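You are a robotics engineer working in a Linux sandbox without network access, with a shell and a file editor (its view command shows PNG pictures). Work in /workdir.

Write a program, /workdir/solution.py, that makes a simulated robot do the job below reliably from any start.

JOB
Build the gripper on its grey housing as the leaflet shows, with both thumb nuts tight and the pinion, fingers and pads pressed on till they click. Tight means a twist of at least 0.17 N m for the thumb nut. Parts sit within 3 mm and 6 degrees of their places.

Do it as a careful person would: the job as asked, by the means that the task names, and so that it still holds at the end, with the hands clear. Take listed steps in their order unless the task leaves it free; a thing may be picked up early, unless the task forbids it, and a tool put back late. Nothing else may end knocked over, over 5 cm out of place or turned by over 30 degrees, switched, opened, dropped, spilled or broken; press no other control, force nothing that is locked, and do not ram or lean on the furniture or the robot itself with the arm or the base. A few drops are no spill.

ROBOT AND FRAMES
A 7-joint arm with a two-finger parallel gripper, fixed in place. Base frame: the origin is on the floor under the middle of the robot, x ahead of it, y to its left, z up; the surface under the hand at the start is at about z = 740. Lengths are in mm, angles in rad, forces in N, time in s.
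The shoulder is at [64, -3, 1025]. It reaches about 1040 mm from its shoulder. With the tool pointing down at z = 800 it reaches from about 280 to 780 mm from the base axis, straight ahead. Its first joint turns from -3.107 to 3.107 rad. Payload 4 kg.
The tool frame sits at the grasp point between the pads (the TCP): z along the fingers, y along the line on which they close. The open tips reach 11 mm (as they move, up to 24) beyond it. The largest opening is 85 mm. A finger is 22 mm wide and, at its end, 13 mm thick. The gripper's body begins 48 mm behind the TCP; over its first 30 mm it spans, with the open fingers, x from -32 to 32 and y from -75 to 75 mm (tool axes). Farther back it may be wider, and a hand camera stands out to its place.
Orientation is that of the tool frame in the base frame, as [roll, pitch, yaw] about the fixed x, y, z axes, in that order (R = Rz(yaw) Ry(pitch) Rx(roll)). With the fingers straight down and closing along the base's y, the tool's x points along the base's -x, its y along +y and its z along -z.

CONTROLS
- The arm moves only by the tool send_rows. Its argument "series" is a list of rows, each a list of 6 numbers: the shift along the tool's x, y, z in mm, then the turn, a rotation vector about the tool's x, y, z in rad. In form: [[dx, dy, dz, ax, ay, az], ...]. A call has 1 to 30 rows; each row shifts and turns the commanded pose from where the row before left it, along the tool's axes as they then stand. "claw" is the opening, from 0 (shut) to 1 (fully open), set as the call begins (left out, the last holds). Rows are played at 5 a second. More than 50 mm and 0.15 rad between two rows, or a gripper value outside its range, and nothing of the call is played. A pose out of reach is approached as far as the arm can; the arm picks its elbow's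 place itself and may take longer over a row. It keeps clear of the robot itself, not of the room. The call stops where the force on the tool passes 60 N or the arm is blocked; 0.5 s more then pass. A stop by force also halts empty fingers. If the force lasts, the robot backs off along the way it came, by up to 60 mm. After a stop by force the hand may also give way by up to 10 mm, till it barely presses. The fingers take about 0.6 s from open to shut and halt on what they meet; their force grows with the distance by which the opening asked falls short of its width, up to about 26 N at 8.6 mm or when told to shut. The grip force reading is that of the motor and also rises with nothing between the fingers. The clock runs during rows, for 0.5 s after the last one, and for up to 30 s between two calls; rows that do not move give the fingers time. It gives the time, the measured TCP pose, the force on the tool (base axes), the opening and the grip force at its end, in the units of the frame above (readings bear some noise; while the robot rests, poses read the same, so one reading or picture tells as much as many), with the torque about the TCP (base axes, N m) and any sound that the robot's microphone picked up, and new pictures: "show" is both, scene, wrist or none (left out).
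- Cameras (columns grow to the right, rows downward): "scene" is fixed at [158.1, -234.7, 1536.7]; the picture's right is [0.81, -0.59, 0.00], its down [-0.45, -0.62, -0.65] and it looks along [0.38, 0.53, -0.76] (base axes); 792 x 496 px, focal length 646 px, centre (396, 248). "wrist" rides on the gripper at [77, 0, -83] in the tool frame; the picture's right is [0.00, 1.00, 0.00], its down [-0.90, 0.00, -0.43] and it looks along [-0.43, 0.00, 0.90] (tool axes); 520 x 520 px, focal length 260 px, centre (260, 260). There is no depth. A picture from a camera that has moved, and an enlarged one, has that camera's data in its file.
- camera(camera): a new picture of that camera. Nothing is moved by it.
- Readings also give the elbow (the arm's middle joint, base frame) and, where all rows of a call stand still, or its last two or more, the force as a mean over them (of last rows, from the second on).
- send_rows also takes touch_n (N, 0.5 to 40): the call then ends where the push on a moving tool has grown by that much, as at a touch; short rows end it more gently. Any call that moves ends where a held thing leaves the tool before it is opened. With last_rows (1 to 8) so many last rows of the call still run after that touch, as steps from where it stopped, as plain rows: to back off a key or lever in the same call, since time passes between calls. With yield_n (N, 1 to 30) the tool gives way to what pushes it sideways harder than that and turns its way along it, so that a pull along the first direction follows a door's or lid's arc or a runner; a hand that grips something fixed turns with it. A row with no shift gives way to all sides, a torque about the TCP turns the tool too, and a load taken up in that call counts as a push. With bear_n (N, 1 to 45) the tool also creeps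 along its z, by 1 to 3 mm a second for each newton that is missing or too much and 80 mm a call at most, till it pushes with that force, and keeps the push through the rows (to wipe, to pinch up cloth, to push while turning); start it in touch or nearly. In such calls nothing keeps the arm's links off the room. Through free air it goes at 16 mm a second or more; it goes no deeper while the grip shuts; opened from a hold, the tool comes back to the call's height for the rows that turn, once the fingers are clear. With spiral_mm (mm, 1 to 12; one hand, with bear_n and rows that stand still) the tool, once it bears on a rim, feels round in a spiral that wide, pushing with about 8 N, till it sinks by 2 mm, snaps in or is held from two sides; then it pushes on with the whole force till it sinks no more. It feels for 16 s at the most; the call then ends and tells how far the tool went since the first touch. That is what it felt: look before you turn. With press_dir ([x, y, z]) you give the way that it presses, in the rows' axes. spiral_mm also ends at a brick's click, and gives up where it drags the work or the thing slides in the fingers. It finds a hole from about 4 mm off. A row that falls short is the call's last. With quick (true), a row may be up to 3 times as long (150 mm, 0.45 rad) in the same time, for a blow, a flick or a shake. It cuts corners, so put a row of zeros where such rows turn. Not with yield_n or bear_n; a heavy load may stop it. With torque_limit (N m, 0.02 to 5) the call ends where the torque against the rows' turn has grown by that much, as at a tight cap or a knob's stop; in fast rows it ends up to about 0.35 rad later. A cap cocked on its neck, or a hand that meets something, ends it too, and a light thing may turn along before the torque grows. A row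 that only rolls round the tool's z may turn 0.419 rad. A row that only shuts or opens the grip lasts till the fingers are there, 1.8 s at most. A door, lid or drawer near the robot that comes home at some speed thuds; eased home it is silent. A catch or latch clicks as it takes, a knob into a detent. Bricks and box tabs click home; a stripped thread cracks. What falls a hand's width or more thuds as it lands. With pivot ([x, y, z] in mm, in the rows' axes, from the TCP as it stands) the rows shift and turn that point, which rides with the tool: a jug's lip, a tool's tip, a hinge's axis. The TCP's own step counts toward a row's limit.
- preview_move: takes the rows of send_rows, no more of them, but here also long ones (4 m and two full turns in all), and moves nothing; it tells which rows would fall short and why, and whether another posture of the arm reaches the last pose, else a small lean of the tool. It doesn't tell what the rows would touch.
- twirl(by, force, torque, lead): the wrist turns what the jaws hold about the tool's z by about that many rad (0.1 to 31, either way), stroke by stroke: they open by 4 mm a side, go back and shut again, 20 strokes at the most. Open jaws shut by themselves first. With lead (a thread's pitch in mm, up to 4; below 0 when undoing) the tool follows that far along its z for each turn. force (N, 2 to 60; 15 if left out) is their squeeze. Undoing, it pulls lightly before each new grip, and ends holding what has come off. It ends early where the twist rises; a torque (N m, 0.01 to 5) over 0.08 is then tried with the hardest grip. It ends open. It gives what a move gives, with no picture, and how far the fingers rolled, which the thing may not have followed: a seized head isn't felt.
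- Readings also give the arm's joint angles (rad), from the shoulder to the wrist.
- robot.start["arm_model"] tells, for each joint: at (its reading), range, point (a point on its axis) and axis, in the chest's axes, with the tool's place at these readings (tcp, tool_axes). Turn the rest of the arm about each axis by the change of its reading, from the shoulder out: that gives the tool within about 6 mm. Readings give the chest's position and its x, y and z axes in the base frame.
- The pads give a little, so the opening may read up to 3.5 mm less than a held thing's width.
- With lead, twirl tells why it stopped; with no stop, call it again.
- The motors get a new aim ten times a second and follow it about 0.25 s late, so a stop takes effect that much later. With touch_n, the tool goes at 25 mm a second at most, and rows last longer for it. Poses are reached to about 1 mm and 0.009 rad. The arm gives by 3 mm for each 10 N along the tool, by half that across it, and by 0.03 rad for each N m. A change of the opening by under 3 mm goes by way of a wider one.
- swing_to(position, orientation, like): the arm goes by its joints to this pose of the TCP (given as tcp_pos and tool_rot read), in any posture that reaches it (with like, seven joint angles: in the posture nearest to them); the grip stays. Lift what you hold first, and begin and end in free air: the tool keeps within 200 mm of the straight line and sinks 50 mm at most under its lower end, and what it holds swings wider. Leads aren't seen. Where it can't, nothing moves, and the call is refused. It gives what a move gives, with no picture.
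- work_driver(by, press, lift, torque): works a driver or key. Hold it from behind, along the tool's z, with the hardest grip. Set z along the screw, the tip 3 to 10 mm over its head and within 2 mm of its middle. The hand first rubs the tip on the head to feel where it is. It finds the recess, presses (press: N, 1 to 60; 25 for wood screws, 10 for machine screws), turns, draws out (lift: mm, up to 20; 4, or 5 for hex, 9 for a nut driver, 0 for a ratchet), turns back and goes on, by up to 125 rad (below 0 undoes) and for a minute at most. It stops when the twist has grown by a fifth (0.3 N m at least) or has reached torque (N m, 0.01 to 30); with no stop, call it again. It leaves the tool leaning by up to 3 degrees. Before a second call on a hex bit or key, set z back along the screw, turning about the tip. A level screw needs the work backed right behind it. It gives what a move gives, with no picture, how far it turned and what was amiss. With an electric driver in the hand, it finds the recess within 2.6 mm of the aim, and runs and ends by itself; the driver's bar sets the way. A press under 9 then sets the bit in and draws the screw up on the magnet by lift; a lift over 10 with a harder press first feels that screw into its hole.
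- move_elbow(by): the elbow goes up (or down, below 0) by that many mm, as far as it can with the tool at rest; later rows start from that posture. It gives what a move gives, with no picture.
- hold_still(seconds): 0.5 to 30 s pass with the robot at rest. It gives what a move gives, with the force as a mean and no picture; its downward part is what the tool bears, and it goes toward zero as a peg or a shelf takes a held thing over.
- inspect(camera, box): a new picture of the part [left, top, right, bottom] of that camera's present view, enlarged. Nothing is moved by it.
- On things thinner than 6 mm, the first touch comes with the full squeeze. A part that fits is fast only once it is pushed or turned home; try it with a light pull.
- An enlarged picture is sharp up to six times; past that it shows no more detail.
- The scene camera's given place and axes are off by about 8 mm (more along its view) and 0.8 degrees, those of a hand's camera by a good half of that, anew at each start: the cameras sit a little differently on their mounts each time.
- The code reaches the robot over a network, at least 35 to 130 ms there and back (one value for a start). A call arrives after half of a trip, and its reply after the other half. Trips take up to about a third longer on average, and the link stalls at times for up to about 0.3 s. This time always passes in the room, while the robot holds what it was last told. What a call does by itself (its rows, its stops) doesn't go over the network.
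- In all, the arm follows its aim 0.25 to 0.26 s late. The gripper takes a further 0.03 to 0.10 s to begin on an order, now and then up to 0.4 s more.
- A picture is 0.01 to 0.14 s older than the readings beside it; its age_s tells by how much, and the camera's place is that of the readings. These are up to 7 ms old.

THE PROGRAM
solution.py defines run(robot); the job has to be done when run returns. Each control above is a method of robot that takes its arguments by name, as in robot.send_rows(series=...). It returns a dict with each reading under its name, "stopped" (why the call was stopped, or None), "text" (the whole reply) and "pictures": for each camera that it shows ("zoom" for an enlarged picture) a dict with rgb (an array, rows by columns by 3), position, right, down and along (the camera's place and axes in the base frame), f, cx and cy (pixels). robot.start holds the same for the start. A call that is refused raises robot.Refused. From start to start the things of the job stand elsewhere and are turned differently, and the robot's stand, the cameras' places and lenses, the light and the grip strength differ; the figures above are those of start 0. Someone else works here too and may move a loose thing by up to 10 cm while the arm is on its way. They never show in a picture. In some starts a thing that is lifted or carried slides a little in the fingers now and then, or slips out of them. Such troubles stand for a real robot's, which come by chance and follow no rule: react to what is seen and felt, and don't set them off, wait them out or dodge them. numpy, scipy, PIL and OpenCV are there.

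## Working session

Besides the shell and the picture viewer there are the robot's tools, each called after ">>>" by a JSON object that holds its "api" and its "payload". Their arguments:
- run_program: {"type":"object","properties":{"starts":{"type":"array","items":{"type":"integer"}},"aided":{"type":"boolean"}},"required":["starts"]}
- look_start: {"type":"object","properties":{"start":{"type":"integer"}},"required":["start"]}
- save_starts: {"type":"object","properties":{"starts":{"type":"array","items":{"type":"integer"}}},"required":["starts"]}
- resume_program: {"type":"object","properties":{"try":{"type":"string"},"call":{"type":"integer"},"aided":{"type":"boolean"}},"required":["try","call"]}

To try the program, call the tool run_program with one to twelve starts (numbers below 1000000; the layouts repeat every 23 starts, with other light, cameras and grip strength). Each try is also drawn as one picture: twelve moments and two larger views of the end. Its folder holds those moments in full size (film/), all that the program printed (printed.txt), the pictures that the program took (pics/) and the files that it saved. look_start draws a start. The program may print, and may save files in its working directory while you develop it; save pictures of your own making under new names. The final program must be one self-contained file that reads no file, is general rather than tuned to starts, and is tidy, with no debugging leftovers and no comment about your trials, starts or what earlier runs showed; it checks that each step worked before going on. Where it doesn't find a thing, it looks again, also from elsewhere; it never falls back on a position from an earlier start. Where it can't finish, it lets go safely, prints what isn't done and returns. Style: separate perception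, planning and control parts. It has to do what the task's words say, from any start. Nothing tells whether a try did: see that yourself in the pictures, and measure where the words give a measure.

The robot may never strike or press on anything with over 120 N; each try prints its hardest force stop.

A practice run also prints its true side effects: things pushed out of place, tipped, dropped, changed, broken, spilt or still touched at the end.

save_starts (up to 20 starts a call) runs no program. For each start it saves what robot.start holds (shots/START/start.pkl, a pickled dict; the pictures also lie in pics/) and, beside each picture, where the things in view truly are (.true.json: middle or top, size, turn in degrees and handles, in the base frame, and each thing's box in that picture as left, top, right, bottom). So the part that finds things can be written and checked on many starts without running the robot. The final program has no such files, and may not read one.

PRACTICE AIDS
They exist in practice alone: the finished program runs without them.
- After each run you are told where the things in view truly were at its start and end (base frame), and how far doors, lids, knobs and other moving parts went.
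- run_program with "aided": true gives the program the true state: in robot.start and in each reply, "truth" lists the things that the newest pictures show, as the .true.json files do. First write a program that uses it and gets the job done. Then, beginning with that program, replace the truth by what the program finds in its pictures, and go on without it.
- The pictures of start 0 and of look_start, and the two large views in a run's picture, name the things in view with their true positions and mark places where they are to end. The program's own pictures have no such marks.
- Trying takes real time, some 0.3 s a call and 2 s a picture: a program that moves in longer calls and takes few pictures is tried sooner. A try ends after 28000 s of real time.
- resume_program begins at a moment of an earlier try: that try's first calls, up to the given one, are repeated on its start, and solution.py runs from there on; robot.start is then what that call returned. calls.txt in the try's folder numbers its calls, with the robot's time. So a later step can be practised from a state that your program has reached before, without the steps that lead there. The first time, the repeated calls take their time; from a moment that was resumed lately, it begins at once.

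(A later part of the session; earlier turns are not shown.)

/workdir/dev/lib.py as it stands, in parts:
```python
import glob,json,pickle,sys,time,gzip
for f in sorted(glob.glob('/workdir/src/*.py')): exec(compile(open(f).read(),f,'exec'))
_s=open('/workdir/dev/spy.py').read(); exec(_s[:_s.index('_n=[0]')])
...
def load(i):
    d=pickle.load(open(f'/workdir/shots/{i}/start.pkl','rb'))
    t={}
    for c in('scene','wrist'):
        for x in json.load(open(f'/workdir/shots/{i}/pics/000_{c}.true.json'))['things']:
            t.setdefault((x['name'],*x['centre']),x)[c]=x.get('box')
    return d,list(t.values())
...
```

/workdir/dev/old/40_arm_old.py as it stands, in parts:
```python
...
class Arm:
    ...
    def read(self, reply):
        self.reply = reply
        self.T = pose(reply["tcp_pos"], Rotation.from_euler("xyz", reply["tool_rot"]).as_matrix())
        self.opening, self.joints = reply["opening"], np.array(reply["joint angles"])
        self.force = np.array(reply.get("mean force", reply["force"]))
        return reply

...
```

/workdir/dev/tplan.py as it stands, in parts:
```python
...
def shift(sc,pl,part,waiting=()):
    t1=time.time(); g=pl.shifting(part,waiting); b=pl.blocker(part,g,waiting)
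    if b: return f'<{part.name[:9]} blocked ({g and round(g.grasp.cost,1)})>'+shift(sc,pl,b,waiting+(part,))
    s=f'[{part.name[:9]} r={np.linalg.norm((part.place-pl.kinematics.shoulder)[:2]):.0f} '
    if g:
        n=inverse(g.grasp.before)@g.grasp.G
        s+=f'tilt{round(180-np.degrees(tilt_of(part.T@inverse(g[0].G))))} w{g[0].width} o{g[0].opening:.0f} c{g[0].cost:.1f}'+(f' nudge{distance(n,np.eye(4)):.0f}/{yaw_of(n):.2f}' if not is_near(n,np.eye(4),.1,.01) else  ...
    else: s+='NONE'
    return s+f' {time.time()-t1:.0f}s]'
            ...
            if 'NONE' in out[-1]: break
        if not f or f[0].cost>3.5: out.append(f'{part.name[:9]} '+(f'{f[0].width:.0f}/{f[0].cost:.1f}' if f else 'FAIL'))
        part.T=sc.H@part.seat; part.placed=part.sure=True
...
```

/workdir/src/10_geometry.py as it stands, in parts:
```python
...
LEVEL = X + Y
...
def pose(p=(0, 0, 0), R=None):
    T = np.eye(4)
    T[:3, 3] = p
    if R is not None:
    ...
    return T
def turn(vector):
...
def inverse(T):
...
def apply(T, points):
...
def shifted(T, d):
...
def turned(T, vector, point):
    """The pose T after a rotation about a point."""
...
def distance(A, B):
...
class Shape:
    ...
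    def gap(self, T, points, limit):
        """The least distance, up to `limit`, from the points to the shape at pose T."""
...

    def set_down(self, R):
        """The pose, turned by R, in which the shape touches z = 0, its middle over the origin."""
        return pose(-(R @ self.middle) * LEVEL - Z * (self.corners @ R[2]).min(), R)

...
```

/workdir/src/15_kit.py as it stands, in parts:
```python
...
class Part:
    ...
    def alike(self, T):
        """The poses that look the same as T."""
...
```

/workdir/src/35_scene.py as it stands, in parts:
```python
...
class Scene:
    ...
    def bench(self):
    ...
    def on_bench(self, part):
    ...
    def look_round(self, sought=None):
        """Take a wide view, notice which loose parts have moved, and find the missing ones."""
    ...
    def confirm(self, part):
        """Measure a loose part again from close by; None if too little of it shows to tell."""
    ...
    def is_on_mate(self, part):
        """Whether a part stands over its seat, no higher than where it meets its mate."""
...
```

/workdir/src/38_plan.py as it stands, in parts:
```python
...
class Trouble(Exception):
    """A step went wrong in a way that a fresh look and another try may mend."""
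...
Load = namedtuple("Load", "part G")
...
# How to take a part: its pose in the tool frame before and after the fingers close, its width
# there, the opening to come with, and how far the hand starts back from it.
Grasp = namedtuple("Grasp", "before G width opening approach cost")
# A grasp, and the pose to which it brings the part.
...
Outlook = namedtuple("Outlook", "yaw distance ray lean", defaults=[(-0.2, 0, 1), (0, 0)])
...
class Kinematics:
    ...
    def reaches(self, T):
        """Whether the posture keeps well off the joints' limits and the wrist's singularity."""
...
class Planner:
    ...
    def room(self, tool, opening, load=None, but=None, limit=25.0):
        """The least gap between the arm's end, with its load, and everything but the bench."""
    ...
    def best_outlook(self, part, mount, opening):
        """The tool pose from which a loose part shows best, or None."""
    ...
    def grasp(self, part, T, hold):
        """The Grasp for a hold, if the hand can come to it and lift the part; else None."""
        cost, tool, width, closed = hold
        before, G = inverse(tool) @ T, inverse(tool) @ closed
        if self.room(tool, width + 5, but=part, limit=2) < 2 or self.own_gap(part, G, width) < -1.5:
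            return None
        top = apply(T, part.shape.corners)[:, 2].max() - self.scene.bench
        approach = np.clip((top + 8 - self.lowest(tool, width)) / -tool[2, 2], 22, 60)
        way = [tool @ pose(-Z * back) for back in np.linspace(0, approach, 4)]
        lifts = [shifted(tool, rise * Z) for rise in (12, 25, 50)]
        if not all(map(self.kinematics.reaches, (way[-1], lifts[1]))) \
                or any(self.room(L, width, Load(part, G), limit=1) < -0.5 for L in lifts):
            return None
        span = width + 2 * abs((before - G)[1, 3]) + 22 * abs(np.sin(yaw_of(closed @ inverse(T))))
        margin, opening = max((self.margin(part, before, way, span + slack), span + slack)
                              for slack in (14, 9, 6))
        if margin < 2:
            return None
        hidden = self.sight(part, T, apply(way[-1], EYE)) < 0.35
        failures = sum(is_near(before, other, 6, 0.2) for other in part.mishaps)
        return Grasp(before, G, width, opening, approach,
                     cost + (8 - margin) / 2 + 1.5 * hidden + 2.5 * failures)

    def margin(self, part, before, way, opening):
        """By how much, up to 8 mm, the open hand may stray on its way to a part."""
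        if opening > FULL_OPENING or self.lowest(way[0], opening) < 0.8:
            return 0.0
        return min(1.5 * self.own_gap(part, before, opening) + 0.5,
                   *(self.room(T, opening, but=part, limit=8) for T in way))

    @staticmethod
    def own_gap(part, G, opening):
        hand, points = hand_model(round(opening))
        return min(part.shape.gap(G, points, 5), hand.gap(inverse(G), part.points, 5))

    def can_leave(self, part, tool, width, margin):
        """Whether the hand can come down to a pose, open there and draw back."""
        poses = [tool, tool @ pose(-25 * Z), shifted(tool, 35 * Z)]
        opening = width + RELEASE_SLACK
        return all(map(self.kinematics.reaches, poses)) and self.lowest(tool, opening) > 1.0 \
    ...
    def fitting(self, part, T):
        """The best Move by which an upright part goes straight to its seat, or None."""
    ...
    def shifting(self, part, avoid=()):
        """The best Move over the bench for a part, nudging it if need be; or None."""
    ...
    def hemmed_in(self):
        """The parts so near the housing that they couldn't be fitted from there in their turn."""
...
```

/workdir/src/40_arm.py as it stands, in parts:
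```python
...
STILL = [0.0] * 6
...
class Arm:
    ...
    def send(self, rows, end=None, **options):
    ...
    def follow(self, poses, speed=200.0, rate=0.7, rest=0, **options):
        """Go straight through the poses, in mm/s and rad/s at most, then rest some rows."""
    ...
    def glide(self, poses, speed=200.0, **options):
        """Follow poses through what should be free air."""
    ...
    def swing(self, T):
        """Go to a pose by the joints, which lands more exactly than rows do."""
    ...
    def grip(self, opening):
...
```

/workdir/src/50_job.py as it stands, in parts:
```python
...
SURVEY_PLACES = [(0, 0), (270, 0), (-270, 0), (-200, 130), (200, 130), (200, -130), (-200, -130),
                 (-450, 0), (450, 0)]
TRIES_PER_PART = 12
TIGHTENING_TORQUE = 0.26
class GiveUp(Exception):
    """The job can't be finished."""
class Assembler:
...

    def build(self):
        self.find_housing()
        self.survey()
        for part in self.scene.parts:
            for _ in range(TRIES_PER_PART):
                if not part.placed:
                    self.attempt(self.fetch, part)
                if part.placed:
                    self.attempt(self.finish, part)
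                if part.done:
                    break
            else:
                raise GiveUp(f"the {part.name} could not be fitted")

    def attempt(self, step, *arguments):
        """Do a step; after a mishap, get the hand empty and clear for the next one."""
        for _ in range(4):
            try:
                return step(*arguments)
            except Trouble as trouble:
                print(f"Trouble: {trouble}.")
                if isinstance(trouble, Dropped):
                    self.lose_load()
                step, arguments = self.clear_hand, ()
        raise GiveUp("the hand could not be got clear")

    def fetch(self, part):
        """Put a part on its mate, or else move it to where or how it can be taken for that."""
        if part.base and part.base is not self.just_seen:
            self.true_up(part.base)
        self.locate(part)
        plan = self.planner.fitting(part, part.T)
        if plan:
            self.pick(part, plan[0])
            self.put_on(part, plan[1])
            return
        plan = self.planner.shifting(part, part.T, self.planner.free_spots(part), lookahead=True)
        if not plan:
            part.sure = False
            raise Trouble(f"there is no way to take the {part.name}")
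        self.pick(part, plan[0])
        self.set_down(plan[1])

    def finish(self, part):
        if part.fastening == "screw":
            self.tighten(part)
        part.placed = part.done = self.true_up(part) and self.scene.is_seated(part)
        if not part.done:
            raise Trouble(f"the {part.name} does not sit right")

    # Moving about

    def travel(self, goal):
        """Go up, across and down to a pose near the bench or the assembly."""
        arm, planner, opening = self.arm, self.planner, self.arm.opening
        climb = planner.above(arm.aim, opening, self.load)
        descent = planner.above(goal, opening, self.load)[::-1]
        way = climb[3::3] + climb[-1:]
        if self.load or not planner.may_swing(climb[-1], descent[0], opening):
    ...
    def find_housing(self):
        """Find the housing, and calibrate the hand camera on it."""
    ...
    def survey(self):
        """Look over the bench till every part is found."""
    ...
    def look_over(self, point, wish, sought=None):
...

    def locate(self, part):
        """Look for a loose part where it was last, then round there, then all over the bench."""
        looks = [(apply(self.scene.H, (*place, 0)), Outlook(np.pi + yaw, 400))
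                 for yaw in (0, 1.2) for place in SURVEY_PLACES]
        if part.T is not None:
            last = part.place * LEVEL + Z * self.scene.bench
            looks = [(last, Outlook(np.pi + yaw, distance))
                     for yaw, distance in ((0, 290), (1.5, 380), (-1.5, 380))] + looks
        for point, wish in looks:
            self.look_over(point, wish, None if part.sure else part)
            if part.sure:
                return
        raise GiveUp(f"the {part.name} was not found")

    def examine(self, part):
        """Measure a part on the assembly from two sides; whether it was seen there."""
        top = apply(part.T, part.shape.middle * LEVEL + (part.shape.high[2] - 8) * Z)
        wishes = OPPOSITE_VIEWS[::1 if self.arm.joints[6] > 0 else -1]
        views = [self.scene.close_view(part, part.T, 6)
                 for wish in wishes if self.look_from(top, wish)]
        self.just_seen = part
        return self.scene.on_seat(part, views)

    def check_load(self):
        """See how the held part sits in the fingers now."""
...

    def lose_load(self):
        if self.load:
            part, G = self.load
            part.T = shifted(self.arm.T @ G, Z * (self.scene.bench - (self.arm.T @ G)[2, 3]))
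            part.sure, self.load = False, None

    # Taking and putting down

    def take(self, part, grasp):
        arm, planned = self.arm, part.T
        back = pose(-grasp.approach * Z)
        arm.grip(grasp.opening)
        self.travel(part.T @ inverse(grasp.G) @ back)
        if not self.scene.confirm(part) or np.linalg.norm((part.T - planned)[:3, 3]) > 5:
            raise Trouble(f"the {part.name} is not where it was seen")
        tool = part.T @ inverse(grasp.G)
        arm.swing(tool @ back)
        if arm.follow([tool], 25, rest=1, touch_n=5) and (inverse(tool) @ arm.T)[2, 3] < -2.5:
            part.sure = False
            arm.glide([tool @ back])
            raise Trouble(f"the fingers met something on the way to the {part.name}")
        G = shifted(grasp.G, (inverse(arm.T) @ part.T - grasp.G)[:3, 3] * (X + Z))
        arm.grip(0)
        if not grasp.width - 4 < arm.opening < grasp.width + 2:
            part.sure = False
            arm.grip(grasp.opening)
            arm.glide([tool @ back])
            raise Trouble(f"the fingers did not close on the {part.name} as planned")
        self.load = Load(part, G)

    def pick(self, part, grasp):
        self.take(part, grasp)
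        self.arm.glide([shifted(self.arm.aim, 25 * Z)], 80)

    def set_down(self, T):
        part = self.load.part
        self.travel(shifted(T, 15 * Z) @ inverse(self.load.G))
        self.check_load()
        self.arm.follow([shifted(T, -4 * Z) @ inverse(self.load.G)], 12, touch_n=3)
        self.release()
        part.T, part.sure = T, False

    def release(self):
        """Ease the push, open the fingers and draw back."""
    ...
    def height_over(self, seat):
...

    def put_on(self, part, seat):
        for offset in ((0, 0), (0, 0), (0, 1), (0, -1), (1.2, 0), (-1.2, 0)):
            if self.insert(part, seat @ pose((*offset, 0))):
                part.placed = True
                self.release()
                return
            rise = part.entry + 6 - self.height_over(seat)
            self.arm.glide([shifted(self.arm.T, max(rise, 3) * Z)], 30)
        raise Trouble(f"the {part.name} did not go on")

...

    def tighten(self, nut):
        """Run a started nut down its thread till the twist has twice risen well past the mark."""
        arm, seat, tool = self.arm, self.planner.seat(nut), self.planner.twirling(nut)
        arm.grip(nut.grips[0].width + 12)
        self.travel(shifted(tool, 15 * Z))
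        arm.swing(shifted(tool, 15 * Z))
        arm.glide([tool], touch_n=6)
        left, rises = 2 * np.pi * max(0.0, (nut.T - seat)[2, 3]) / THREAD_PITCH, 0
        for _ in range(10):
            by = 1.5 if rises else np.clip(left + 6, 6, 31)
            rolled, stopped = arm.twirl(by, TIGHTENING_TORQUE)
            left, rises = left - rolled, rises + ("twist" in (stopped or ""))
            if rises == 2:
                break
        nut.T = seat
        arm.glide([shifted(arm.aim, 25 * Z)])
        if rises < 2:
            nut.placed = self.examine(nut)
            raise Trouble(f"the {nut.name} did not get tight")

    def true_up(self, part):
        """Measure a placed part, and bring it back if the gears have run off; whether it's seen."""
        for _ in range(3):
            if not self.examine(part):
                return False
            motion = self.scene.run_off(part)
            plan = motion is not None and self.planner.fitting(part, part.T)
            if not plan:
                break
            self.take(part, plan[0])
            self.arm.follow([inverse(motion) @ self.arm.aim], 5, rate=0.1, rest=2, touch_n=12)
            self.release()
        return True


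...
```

```bash
cd /workdir; cat > dev/ed.py <<'E'
def sub(p,a,b,cnt=1):
    p='/workdir/src/'+p; s=open(p).read(); assert a in s,(p,a); open(p,'w').write(s.replace(a,b,cnt))
def between(p,a,b,new):
    p='/workdir/src/'+p; s=open(p).read(); i=s.index(a); j=s.index(b,i) if b else len(s); open(p,'w').write(s[:i]+new+s[j:])
G,K,V,F,S,P,A,J='10_geometry.py 15_kit.py 20_view.py 30_find.py 35_scene.py 38_plan.py 40_arm.py 50_job.py'.split()
E
cd dev; python3 - <<'E'
from ed import *
sub(P,'''# there, the opening to come with, and how far the hand starts back from it.
Grasp = namedtuple("Grasp", "before G width opening approach cost")''','''# there, the opening to come with, how far the hand starts back from it, and the level shift that
# frees the part before it is lifted.
Grasp = namedtuple("Grasp", "before G width opening approach escape cost")''')
sub(P,'''        lifts = [shifted(tool, rise * Z) for rise in (12, 25, 50)]
        if not all(map(self.kinematics.reaches, (way[-1], lifts[1]))) \\
                or any(self.room(L, width, Load(part, G), limit=1) < -0.5 for L in lifts):
            return None
''','''        if not self.kinematics.reaches(way[-1]):
            return None
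''')
sub(P,'''        if margin < 2:
            return None
''','''        escape = self.escape(part, hold) if margin >= 2 else None
        if escape is None:
            return None
''')
sub(P,"Grasp(before, G, width, opening, approach,\n","Grasp(before, G, width, opening, approach, escape,\n")
sub(P,'''    @staticmethod
    def own_gap''','''    def escape(self, part, hold):
        """The shortest level shift after which a held part can be lifted freely, or None."""
        if not self.scene.on_bench(part) and self.scene.is_on_mate(part):
            return np.zeros(3)
        points = apply(hold.closed, part.points)
        least = min(self.gap(points, part, 1), 1) - 0.7
        shifts = [length * turn(Z * angle) @ X for length in (6, 14, 25, 40, 60)
                  for angle in np.arange(0, 2 * np.pi, np.pi / 6)]
        for shift in [np.zeros(3)] + shifts:
            slide = [shift * share + 2 * Z for share in (0.15, 0.5, 1)]
            rise = [shift + height * Z for height in (14, 25, 50)]
            if all(self.gap(points + d, part, 3) >= 3 for d in rise) \\
                    and all(self.gap(points + d, part, 1) >= least for d in slide) \\
                    and self.kinematics.reaches(shifted(hold.tool, rise[1])) \\
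                    and all(self.room(shifted(hold.tool, d), hold.width, but=part, limit=2) >= 2
                            for d in slide[1:] + rise):
                return shift
        return None

    @staticmethod
    def own_gap''')
sub(P,"        if not self.scene.on_bench(part) and self.scene.is_on_mate(part):","        if self.scene.is_on_mate(part):")

between(J,'    def build(self):','    def attempt(','''    def build(self):
        self.find_housing()
        self.survey()
        for part in self.planner.hemmed_in():
            self.attempt(self.shift, part)
        for part in self.scene.parts:
            for _ in range(TRIES_PER_PART):
                if not part.placed:
                    self.attempt(self.fetch, part)
                if part.placed:
                    self.attempt(self.finish, part)
                if part.done:
                    break
            else:
                raise GiveUp(f"the {part.name} could not be fitted")

''')
between(J,'    def fetch(self, part):','    def finish(','''    def fetch(self, part):
        """Put a part on its mate, or else bring it to where or how it can be taken for that."""
        if part.base and part.base is not self.just_seen:
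            self.true_up(part.base)
        self.locate(part)
        move = self.planner.fitting(part, part.T)
        if not move:
            self.shift(part, located=True)
        elif self.scene.is_on_mate(part):
            self.take(part, move.grasp)
            self.put_on(part, move.end, lined_up=True)
        else:
            self.pick(part, move.grasp)
            self.put_on(part, move.end)

    def shift(self, part, waiting=(), located=False):
        """Move a loose part to a free place, or else a neighbour that is in the way of that."""
        if not located:
            self.locate(part)
        move = self.planner.shifting(part, waiting)
        blocker = self.planner.blocker(part, move, waiting)
        if blocker:
            self.shift(blocker, (*waiting, part))
        elif move:
            self.pick(part, move.grasp)
            self.set_down(move.end)
        else:
            part.sure = False
            part.doubts.append(part.T)
            raise Trouble(f"there is no way to take the {part.name}")

''')
between(J,'    def locate(self, part):','    def examine(','''    def look_closely(self, part):
        """Look at a loose part from its best side; whether it is there."""
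        goal = self.planner.best_outlook(part, self.arm.mount, self.arm.opening)
        if goal is not None:
            self.travel(goal)
            self.scene.look_round()
        return part.sure and (goal is None or self.scene.confirm(part) is not False)

    def locate(self, part):
        """Look for a loose part where it was last, then round there, then all over the bench."""
        if part.sure and self.look_closely(part):
            return
        looks = [(apply(self.scene.H, (*place, 0)), Outlook(np.pi + yaw, 400))
                 for yaw in (0, 1.2, -1.2) for place in SURVEY_PLACES]
        if part.T is not None:
            last = part.place * LEVEL + Z * self.scene.bench
            looks = [(last, Outlook(np.pi + yaw, distance, (-0.1, 0, 1))) for yaw, distance
                     in ((0, 340), (1.5, 340), (-1.5, 340), (2.5, 300), (0, 260))] + looks
        for point, wish in looks:
            self.look_over(point, wish, part)
            if part.sure and self.look_closely(part):
                return
        raise GiveUp(f"the {part.name} was not found")

''')
between(J,'    def lose_load(self):','    def set_down(','''    def lose_load(self):
        """Take a dropped part to be on its mate if it was over that, else somewhere below."""
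        if self.load:
            (part, G), self.load = self.load, None
            part.T, part.sure = self.arm.T @ G, False
            seat = max(part.alike(self.planner.seat(part)),
                       key=lambda T: np.trace(inverse(T) @ part.T))
            part.T = seat if np.hypot(*(part.T - seat)[:2, 3]) < 8 \\
                else shifted(part.T, Z * (self.scene.bench - part.T[2, 3]))

    # Taking and putting down

    def take(self, part, grasp):
        arm, planned = self.arm, part.T
        back = pose(-grasp.approach * Z)
        arm.grip(grasp.opening)
        self.travel(part.T @ inverse(grasp.before) @ back)
        if self.scene.confirm(part) is False or distance(part.T, planned) > 5:
            part.mishaps.append(grasp.before)
            raise Trouble(f"the {part.name} is not where it was seen")
        tool = part.T @ inverse(grasp.before)
        arm.swing(tool @ back)
        fault = None
        if arm.follow([tool], 25, rest=1, touch_n=5) and (inverse(tool) @ arm.T)[2, 3] < -2.5:
            fault = "met something on the way to"
        else:
            G = shifted(grasp.G, (inverse(arm.T) @ part.T - grasp.before)[:3, 3] * (X + Z))
            arm.grip(0)
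            if not grasp.width - 4 < arm.opening < max(grasp.width + 2, grasp.opening - 12):
                fault = "did not close as planned on"
                arm.grip(grasp.opening)
        if fault:
            part.mishaps.append(grasp.before)
            arm.glide([tool @ back])
            raise Trouble(f"the fingers {fault} the {part.name}")
        self.load, part.doubts, part.mishaps = Load(part, G), [], []

    def pick(self, part, grasp):
        self.take(part, grasp)
        freed = shifted(self.arm.aim, grasp.escape + 2 * Z)
        if grasp.escape.any():
            self.arm.glide([shifted(self.arm.aim, 2 * Z), freed], 40)
        self.arm.glide([shifted(freed, 23 * Z)], 80)

''')
sub(J,"        part.T, part.sure = T, False\n","        part.T = T\n")
between(J,'    def put_on(self, part, seat):','    def tighten(','''    def put_on(self, part, seat, lined_up=False):
        """Bring the held part home, trying again a little to each side if it doesn't go."""
        self.just_seen = None
        for offset in ((0, 0), (0, 0), (0, 1), (0, -1), (1.2, 0), (-1.2, 0)):
            if not lined_up:
                self.line_up(part, seat @ pose((*offset, 0)))
            if self.insert(part, seat):
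                part.placed = True
                self.release()
                return
            rise, lined_up = part.entry + 6 - self.height_over(seat), False
            self.arm.glide([shifted(self.arm.T, max(rise, 3) * Z)], 30)
        raise Trouble(f"the {part.name} did not go on")

    def line_up(self, part, seat):
        self.travel(shifted(seat, (part.entry + 10) * Z) @ inverse(self.load.G))
        self.check_load()
        tool = seat @ inverse(self.load.G)
        if not self.planner.can_leave(part, tool, self.arm.opening, 0.5):
            raise Trouble(f"the {part.name} has slid too far in the fingers")
        self.arm.swing(shifted(tool, (part.entry + 3) * Z))

    def insert(self, part, seat):
        """Lower the held part on to its mate; whether it went home, or a nut took the thread."""
        arm = self.arm
        bottom = shifted(arm.aim, -Z * (self.height_over(seat) + 3))
        arm.sounds.clear()
        arm.follow([bottom], 12, touch_n=3)
        if part.fastening == "screw":
            return self.start_thread(seat)
        if self.height_over(seat) > 2 and "snap" not in arm.sounds:
            arm.follow([bottom], 10, touch_n=4)
        if self.height_over(seat) > 3 and part.shape.radius < 50:
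            arm.send([STILL] * 5, bear_n=10, spiral_mm=3)
        if part.fastening is None:
            return self.height_over(seat) < 2
        for force in (8, 14, 22):
            if "snap" not in arm.sounds and self.height_over(seat) < 4:
                arm.send([STILL] * 8, bear_n=force)
        return "snap" in arm.sounds

    def start_thread(self, seat):
        """Turn the held nut under a light push; whether it then holds against a light pull."""
        arm = self.arm
        arm.follow([turned(arm.aim, -Z * 3.0, seat[:3, 3])], bear_n=4)
        arm.follow([shifted(arm.T, 4.5 * Z)], 10, rest=3)
        holds = arm.force[2] < -2
        if holds:
            arm.follow([shifted(arm.aim, -4 * Z)], 10, rest=1)
        return holds

''')
sub(J,"self.take(part, plan[0])","self.take(part, plan.grasp)")
sub(J,"TRIES_PER_PART = 12","TRIES_PER_PART = 16")
E
sed -i 's/f" nudge/f" nudge/; s/part.T=g.end/s+=f" esc{np.linalg.norm(g[0].escape):.0f}"*bool(g[0].escape.any()); part.T=g.end/; s/if not f or f\[0\].cost>3.5:/if not f or f[0].cost>3.5 or f[0].escape.any():/; s/{f\[0\].cost:.1f}'"'"'/{f[0].cost:.1f} e{np.linalg.norm(f[0].escape):.0f}'"'"'/' tplan.py
(python3 tplan.py 0 1 2 3 4 5 6 7 8 9 10 11 > /tmp/a.txt 2>&1 & python3 tplan.py 12 13 14 15 16 17 18 19 20 21 22 > /tmp/b.txt 2>&1; wait); cat /tmp/a.txt /tmp/b.txt
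```

```text
0 7s [pinion r=740 tilt7 w16.1 o30 c2.8 4s]
1 5s early[servo r=582 tilt14 w39.8 o54 c1.9 1s] early[cover r=669 tilt14 w19.5 o26 c5.9 2s] pinion 16/2.4 e6 [blue fing r=739 tilt7 w22 o36 c1.7 0s] [sensor pa r=762 tilt14 w31 o45 c1.1 1s]
2 2s 
3 2s [red finge r=792 tilt24 w6 o20 c0.9 0s]
4 3s [servo r=736 tilt14 w19.8 o34 c0.6 1s] [rubber pa r=728 tilt14 w27 o41 c1.1 0s]
5 10s [pinion r=777 tilt14 w16.1 o30 c2.8 8s]
6 13s early<rubber pa blocked (None)>[servo r=551 tilt0 w19.8 o34 c0.1 0s] [pinion r=841 tilt24 w16.1 o30 c4.2 8s] [rubber pa r=514 tilt14 w27 o36 c2.5 1s]
7 2s early[rubber pa r=568 tilt14 w16.3 o30 c2.4 1s] [red finge r=852 tilt34 w6 o20 c1.2 0s]
8 3s early[cover r=578 tilt0 w19.5 o26 c5.1 1s]
9 3s [cover r=775 tilt24 w19.5 o49 c7.7 nudge12/-0.00 1s] [blue fing r=713 tilt7 w22 o36 c1.7 0s]
10 3s early[cover r=607 tilt0 w58 o64 c1.9 1s]
11 4s early[thumb nut r=546 tilt7 w24.6 o39 c3.0 esc6 1s] [blue rack r=762 tilt7 w12 o26 c0.2 0s] cover 58/0.0 e14 [rubber pa r=757 tilt7 w16.3 o30 c0.2 0s]
12 5s early[servo r=446 tilt0 w39.8 o54 c1.0 1s] early[thumb nut r=570 tilt14 w24.6 o39 c2.6 1s] [blue rack r=702 tilt24 w12 o26 c1.1 1s] blue fing 6/5.3 e6 [rubber pa r=829 tilt24 w16.3 o30 c0.9 0s]
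13 3s cover 58/0.1 e14 [thumb nut r=248 tilt7 w24.6 o39 c0.3 1s] [red finge r=801 tilt56 w6 o20 c2.1 1s]
14 9s [pinion r=781 tilt14 w16.1 o30 c2.8 6s] [red finge r=712 tilt7 w6 o20 c0.2 1s]
15 3s [red rack r=712 tilt24 w12 o26 c1.1 1s]
16 3s [servo r=750 tilt7 w39.8 o54 c1.2 0s] cover 58/1.3 e40
17 3s 
18 4s early[thumb nut r=571 tilt14 w24.6 o39 c0.8 1s] [servo r=740 tilt7 w39.8 o54 c1.3 1s] cover 58/3.9 e0
19 4s early[rubber pa r=525 tilt14 w27 o46 c4.0 nudge0/-0.25 2s] [red rack r=745 tilt24 w12 o26 c1.1 0s] cover 58/2.6 e25 [red finge r=782 tilt24 w6 o20 c0.9 0s]
20 3s [servo r=768 tilt14 w39.8 o54 c1.5 0s] [red rack r=824 tilt24 w12 o26 c0.8 0s] cover 58/4.7 e14 sensor pa 16/5.9 e0
21 4s early[cover r=680 tilt0 w19.5 o26 c4.9 1s] [blue fing r=755 tilt24 w6 o20 c1.0 0s]
22 4s early[red finge r=727 tilt7 w6 o20 c0.3 0s] [cover r=844 tilt45 w19.5 o37 c8.4 nudge6/-0.00 2s] [sensor pa r=726 tilt7 w16.3 o30 c0.3 0s]
```

```bash
cd /workdir && ls && ls dev src && wc -l src/*.py && cat dev/build.sh && cat dev/spy.py
```

```text
__pycache__
dev
pics
runs
shots
solution.py
src
start0
dev:
H.pkl
a1.py
a2.py
base0.py
build.sh
col.py
dbg.py
dims.py
dimstate.pkl
e1.py
e2.py
e3.py
e4.py
e5.py
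e6.py
e7.py
e8.py
e9.py
ed.py
fitdims.py
last.sh
lib.py
log.sh
mk.sh
mont.py
old
ortho.py
s17.py
spy.py
states.py
survey.py
survey0.pkl
t1.py
th.py
tn.py
tp.py
tp2.py
tplan.py
tri.py

src:
10_geometry.py
15_kit.py
20_view.py
30_find.py
35_scene.py
38_plan.py
40_arm.py
50_job.py
  258 src/10_geometry.py
  206 src/15_kit.py
  233 src/20_view.py
  143 src/30_find.py
  210 src/35_scene.py
  438 src/38_plan.py
  108 src/40_arm.py
  366 src/50_job.py
 1962 total
#!/bin/bash
# build.sh        -> final file;  build.sh dev [extra.py] -> with logging
cd /workdir
if [ "$1" = dev ]; then cat src/*.py dev/spy.py ${2:+dev/$2} > solution.py; else cat src/*.py > solution.py; fi
python3 -m py_compile solution.py && python3 -m pyflakes solution.py 2>/dev/null; wc -l solution.py


# ---- development logging ----
import pickle, time, traceback, gzip
def P6(T): return np.round(T[:3,3],2).tolist(),np.round(turn_vector(T),3).tolist()
class Spy:
    def __init__(s,r): s.r=r; s.start=r.start; s.Refused=r.Refused; s.n=0; s.t=0
    def __getattr__(s,k):
        f=getattr(s.r,k)
        def g(**a):
            try: d=f(**a)
            except s.r.Refused as e:
                s.n+=1; print('  REFUSED',k,e,{x:y for x,y in a.items() if x!='series'}); raise
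            s.n+=1
            if k in('send_rows','swing_to','twirl','hold_still'):
                known=('time_s','tcp_pos','tool_rot','force','ft_torque','opening','finger_force','joint angles','elbow','chest','mean force','joints allow','force stops','stops so far')
                extra=[l[:75].replace('the force on the tool changed by as much as was asked','TOUCH') for l in d['text'].split('\n') if not l.startswith(known)]
                o=' '.join(f'{x}={y:.3g}' for x,y in a.items() if x not in('series','like','position','orientation'))
                q=d['joint angles']
                print(f"    #{s.n} {k[:5]}{len(a.get('series',[])) or ''} {o or ''} t={d['time_s']:.0f} p={d['tcp_pos']} F={d.get('mean force',d['force'])} M={d['ft_torque'][2]} o={d['opening']} j3={q[2]:.2f} j7={q[6]:.2f}",*extra)
                s.t=d['time_s']
            return d
        return g
def draw(v,shape,T,gain=1.3,im=None):
    e=EdgeScan(v,shape,T,1)
    if im is None: im=np.clip(v.rgb*gain,0,255).astype(np.uint8).copy()
    o,w=e.match(np.zeros(len(e.points)),.3)
    for p,a,b in zip(e.pixels,o,w): cv2.circle(im,tuple(np.rint(p*16).astype(int).tolist()),14,(255,255,0) if b>0.3 and abs(a)<max(.9,.35*e.scale) else (255,0,255),-1,cv2.LINE_AA,4)
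    return im
_n=[0]; _fits=[]; _A=[None]
def show(name,im):
    _n[0]+=1; name=f'd{_n[0]:03d}_{name}'.replace(' ','_'); cv2.imwrite(name+'.jpg',im[...,::-1]); return name
def FS(f): return 'None' if f is None else f'{f.share:.2f}/{f.outline_share:.2f}/{f.shown:.2f}'
_fit_pose=fit_pose
def fit_pose(views,shape,T,*a,**k):
    f=_fit_pose(views,shape,T,*a,**k); _fits.append((views,shape,T,f)); return f
def hook(cls,name,after=None,before=None):
    f=getattr(cls,name)
    @functools.wraps(f)
    def g(self,*a,**k):
        if before: before(self,*a)
        n=len(_fits); t=time.process_time(); r=f(self,*a,**k)
        if after: after(self,r,_fits[n:],time.process_time()-t,*a)
        return r
    setattr(cls,name,g)
def pic(tag,part,fits,T=None):
    fits=[x for x in fits if x[3]]
    if not fits: return ''
    vs,sh,T0,f=max(fits,key=lambda x:x[3].merit)
    return show(tag+'_'+part.name[:11],np.hstack([draw(v,sh,f.T if T is None else T) for v in vs]))
hook(Scene,'_tell_pose',lambda s,r,fits,t,part,g:print(f'  tell {part.name} {FS(r)} n={len(fits)} {t:.1f}s',r and (np.round(apply(r.T,part.shape.middle),1).tolist(),round(np.degrees(yaw_of(r.T))),round(np.degrees(tilt_of(r.T)))),[round(x[3].merit) for x in fits if x[3]],pic('tell',part,fits)))
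hook(Scene,'confirm',lambda s,r,fits,t,part:print(f'  confirm {part.name} {FS(fits[0][3])}',fits[0][3] and P6(inverse(fits[0][2])@fits[0][3].T),pic('confirm',part,fits)))
hook(Scene,'in_hand',lambda s,r,fits,t,part,G,tool:print(f'  inhand {part.name}',[(FS(x[3]),x[3] and np.round((inverse(tool)@x[3].T-G)[:3,3],2).tolist(),x[3] and np.round(turn_vector(inverse(tool)@x[3].T@inverse(G)),3).tolist()) for x in fits],pic('hand',part,fits,None if r is None else tool@r)))
hook(Scene,'on_seat',lambda s,r,fits,t,part,views:print(f'  onseat {part.name} {FS(fits[0][3])} views={len(views)} off',np.round(apply(s.error(part),apply(part.seat,part.shape.middle))-apply(part.seat,part.shape.middle),2).tolist(),np.round(np.degrees(turn_vector(s.error(part))),1).tolist(),pic('seat',part,fits)))
hook(Scene,'look_round',lambda s,r,fits,t,*a:print(f'  looked {t:.1f}s unsure:',[p.name for p in s.parts if not p.sure]))
hook(Scene,'settle_housing',lambda s,r,fits,t,shots,m:print(f'  housing {t:.1f}s',P6(s.H),r is not None and P6(inverse(m)@r),[round(float(Fit(s.H,[EdgeScan(v,HOUSING,s.H,1)]).share),2) for v,_ in shots]))
hook(Planner,'fitting',lambda s,r,fits,t,part,T:T is part.T and print(f'  fitting {t:.1f}s',r and (r[0].width,r[0].opening,round(r[0].approach),round(float(r[0].cost),2))))
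hook(Planner,'shifting',lambda s,r,fits,t,part,T,*a:T is part.T and print(f'  shifting {t:.1f}s',r and (r[0].width,r[0].opening,round(float(r[0].cost),2),'tilt',round(180-np.degrees(tilt_of(T@inverse(r[0].G)))),round(180-np.degrees(tilt_of(r[1]@inverse(r[0].G)))),P6(r[1]))))
def _state(s):
    return dict(H=s.scene.H,mount=s.arm.mount,terrain=(s.scene.terrain.frame,np.packbits(s.scene.terrain.bare),s.scene.terrain.heights.astype(np.uint16)),parts=[(p.T,p.sure,p.placed,p.done) for p in s.scene.parts],aim=s.arm.aim,model=s.robot.start['arm_model'],lens={k:v for k,v in s.robot.start['pictures']['wrist'].items() if k!='rgb'})
def _adv(s,part):
    print(f'== {part.name} (call {s.robot.n}, t={s.robot.t:.0f}, cpu {time.process_time():.0f})'); pickle.dump(_state(s),gzip.open(f'state{s.robot.n:04d}.pkl.gz','wb'))
hook(Assembler,'fetch',before=_adv)
hook(Assembler,'finish',before=_adv)
hook(Assembler,'insert',lambda s,r,fits,t,part,seat:print('  insert',r,P6(inverse(seat)@s.arm.T@s.load.G),s.arm.sounds))
hook(Assembler,'survey',lambda s,*a:show('terrain',np.dstack([s.scene.terrain.heights*.85,s.scene.terrain.bare*200,0*s.scene.terrain.bare]).astype(np.uint8)))
_views=[]
def _keep(s,v,fits,t,*a):
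    _views.append(dict(call=s.robot.n,camera=v.camera,tool=s.T,opening=s.opening,f=v.f,cx=v.centre[0]+.5,cy=v.centre[1]+.5)); pickle.dump(_views,open('views.pkl','wb'))
hook(Arm,'picture',_keep)
_run=run
def run(robot):
    try: _run(Spy(robot))
    except Exception: print(traceback.format_exc())
    print('cpu',time.process_time())
```

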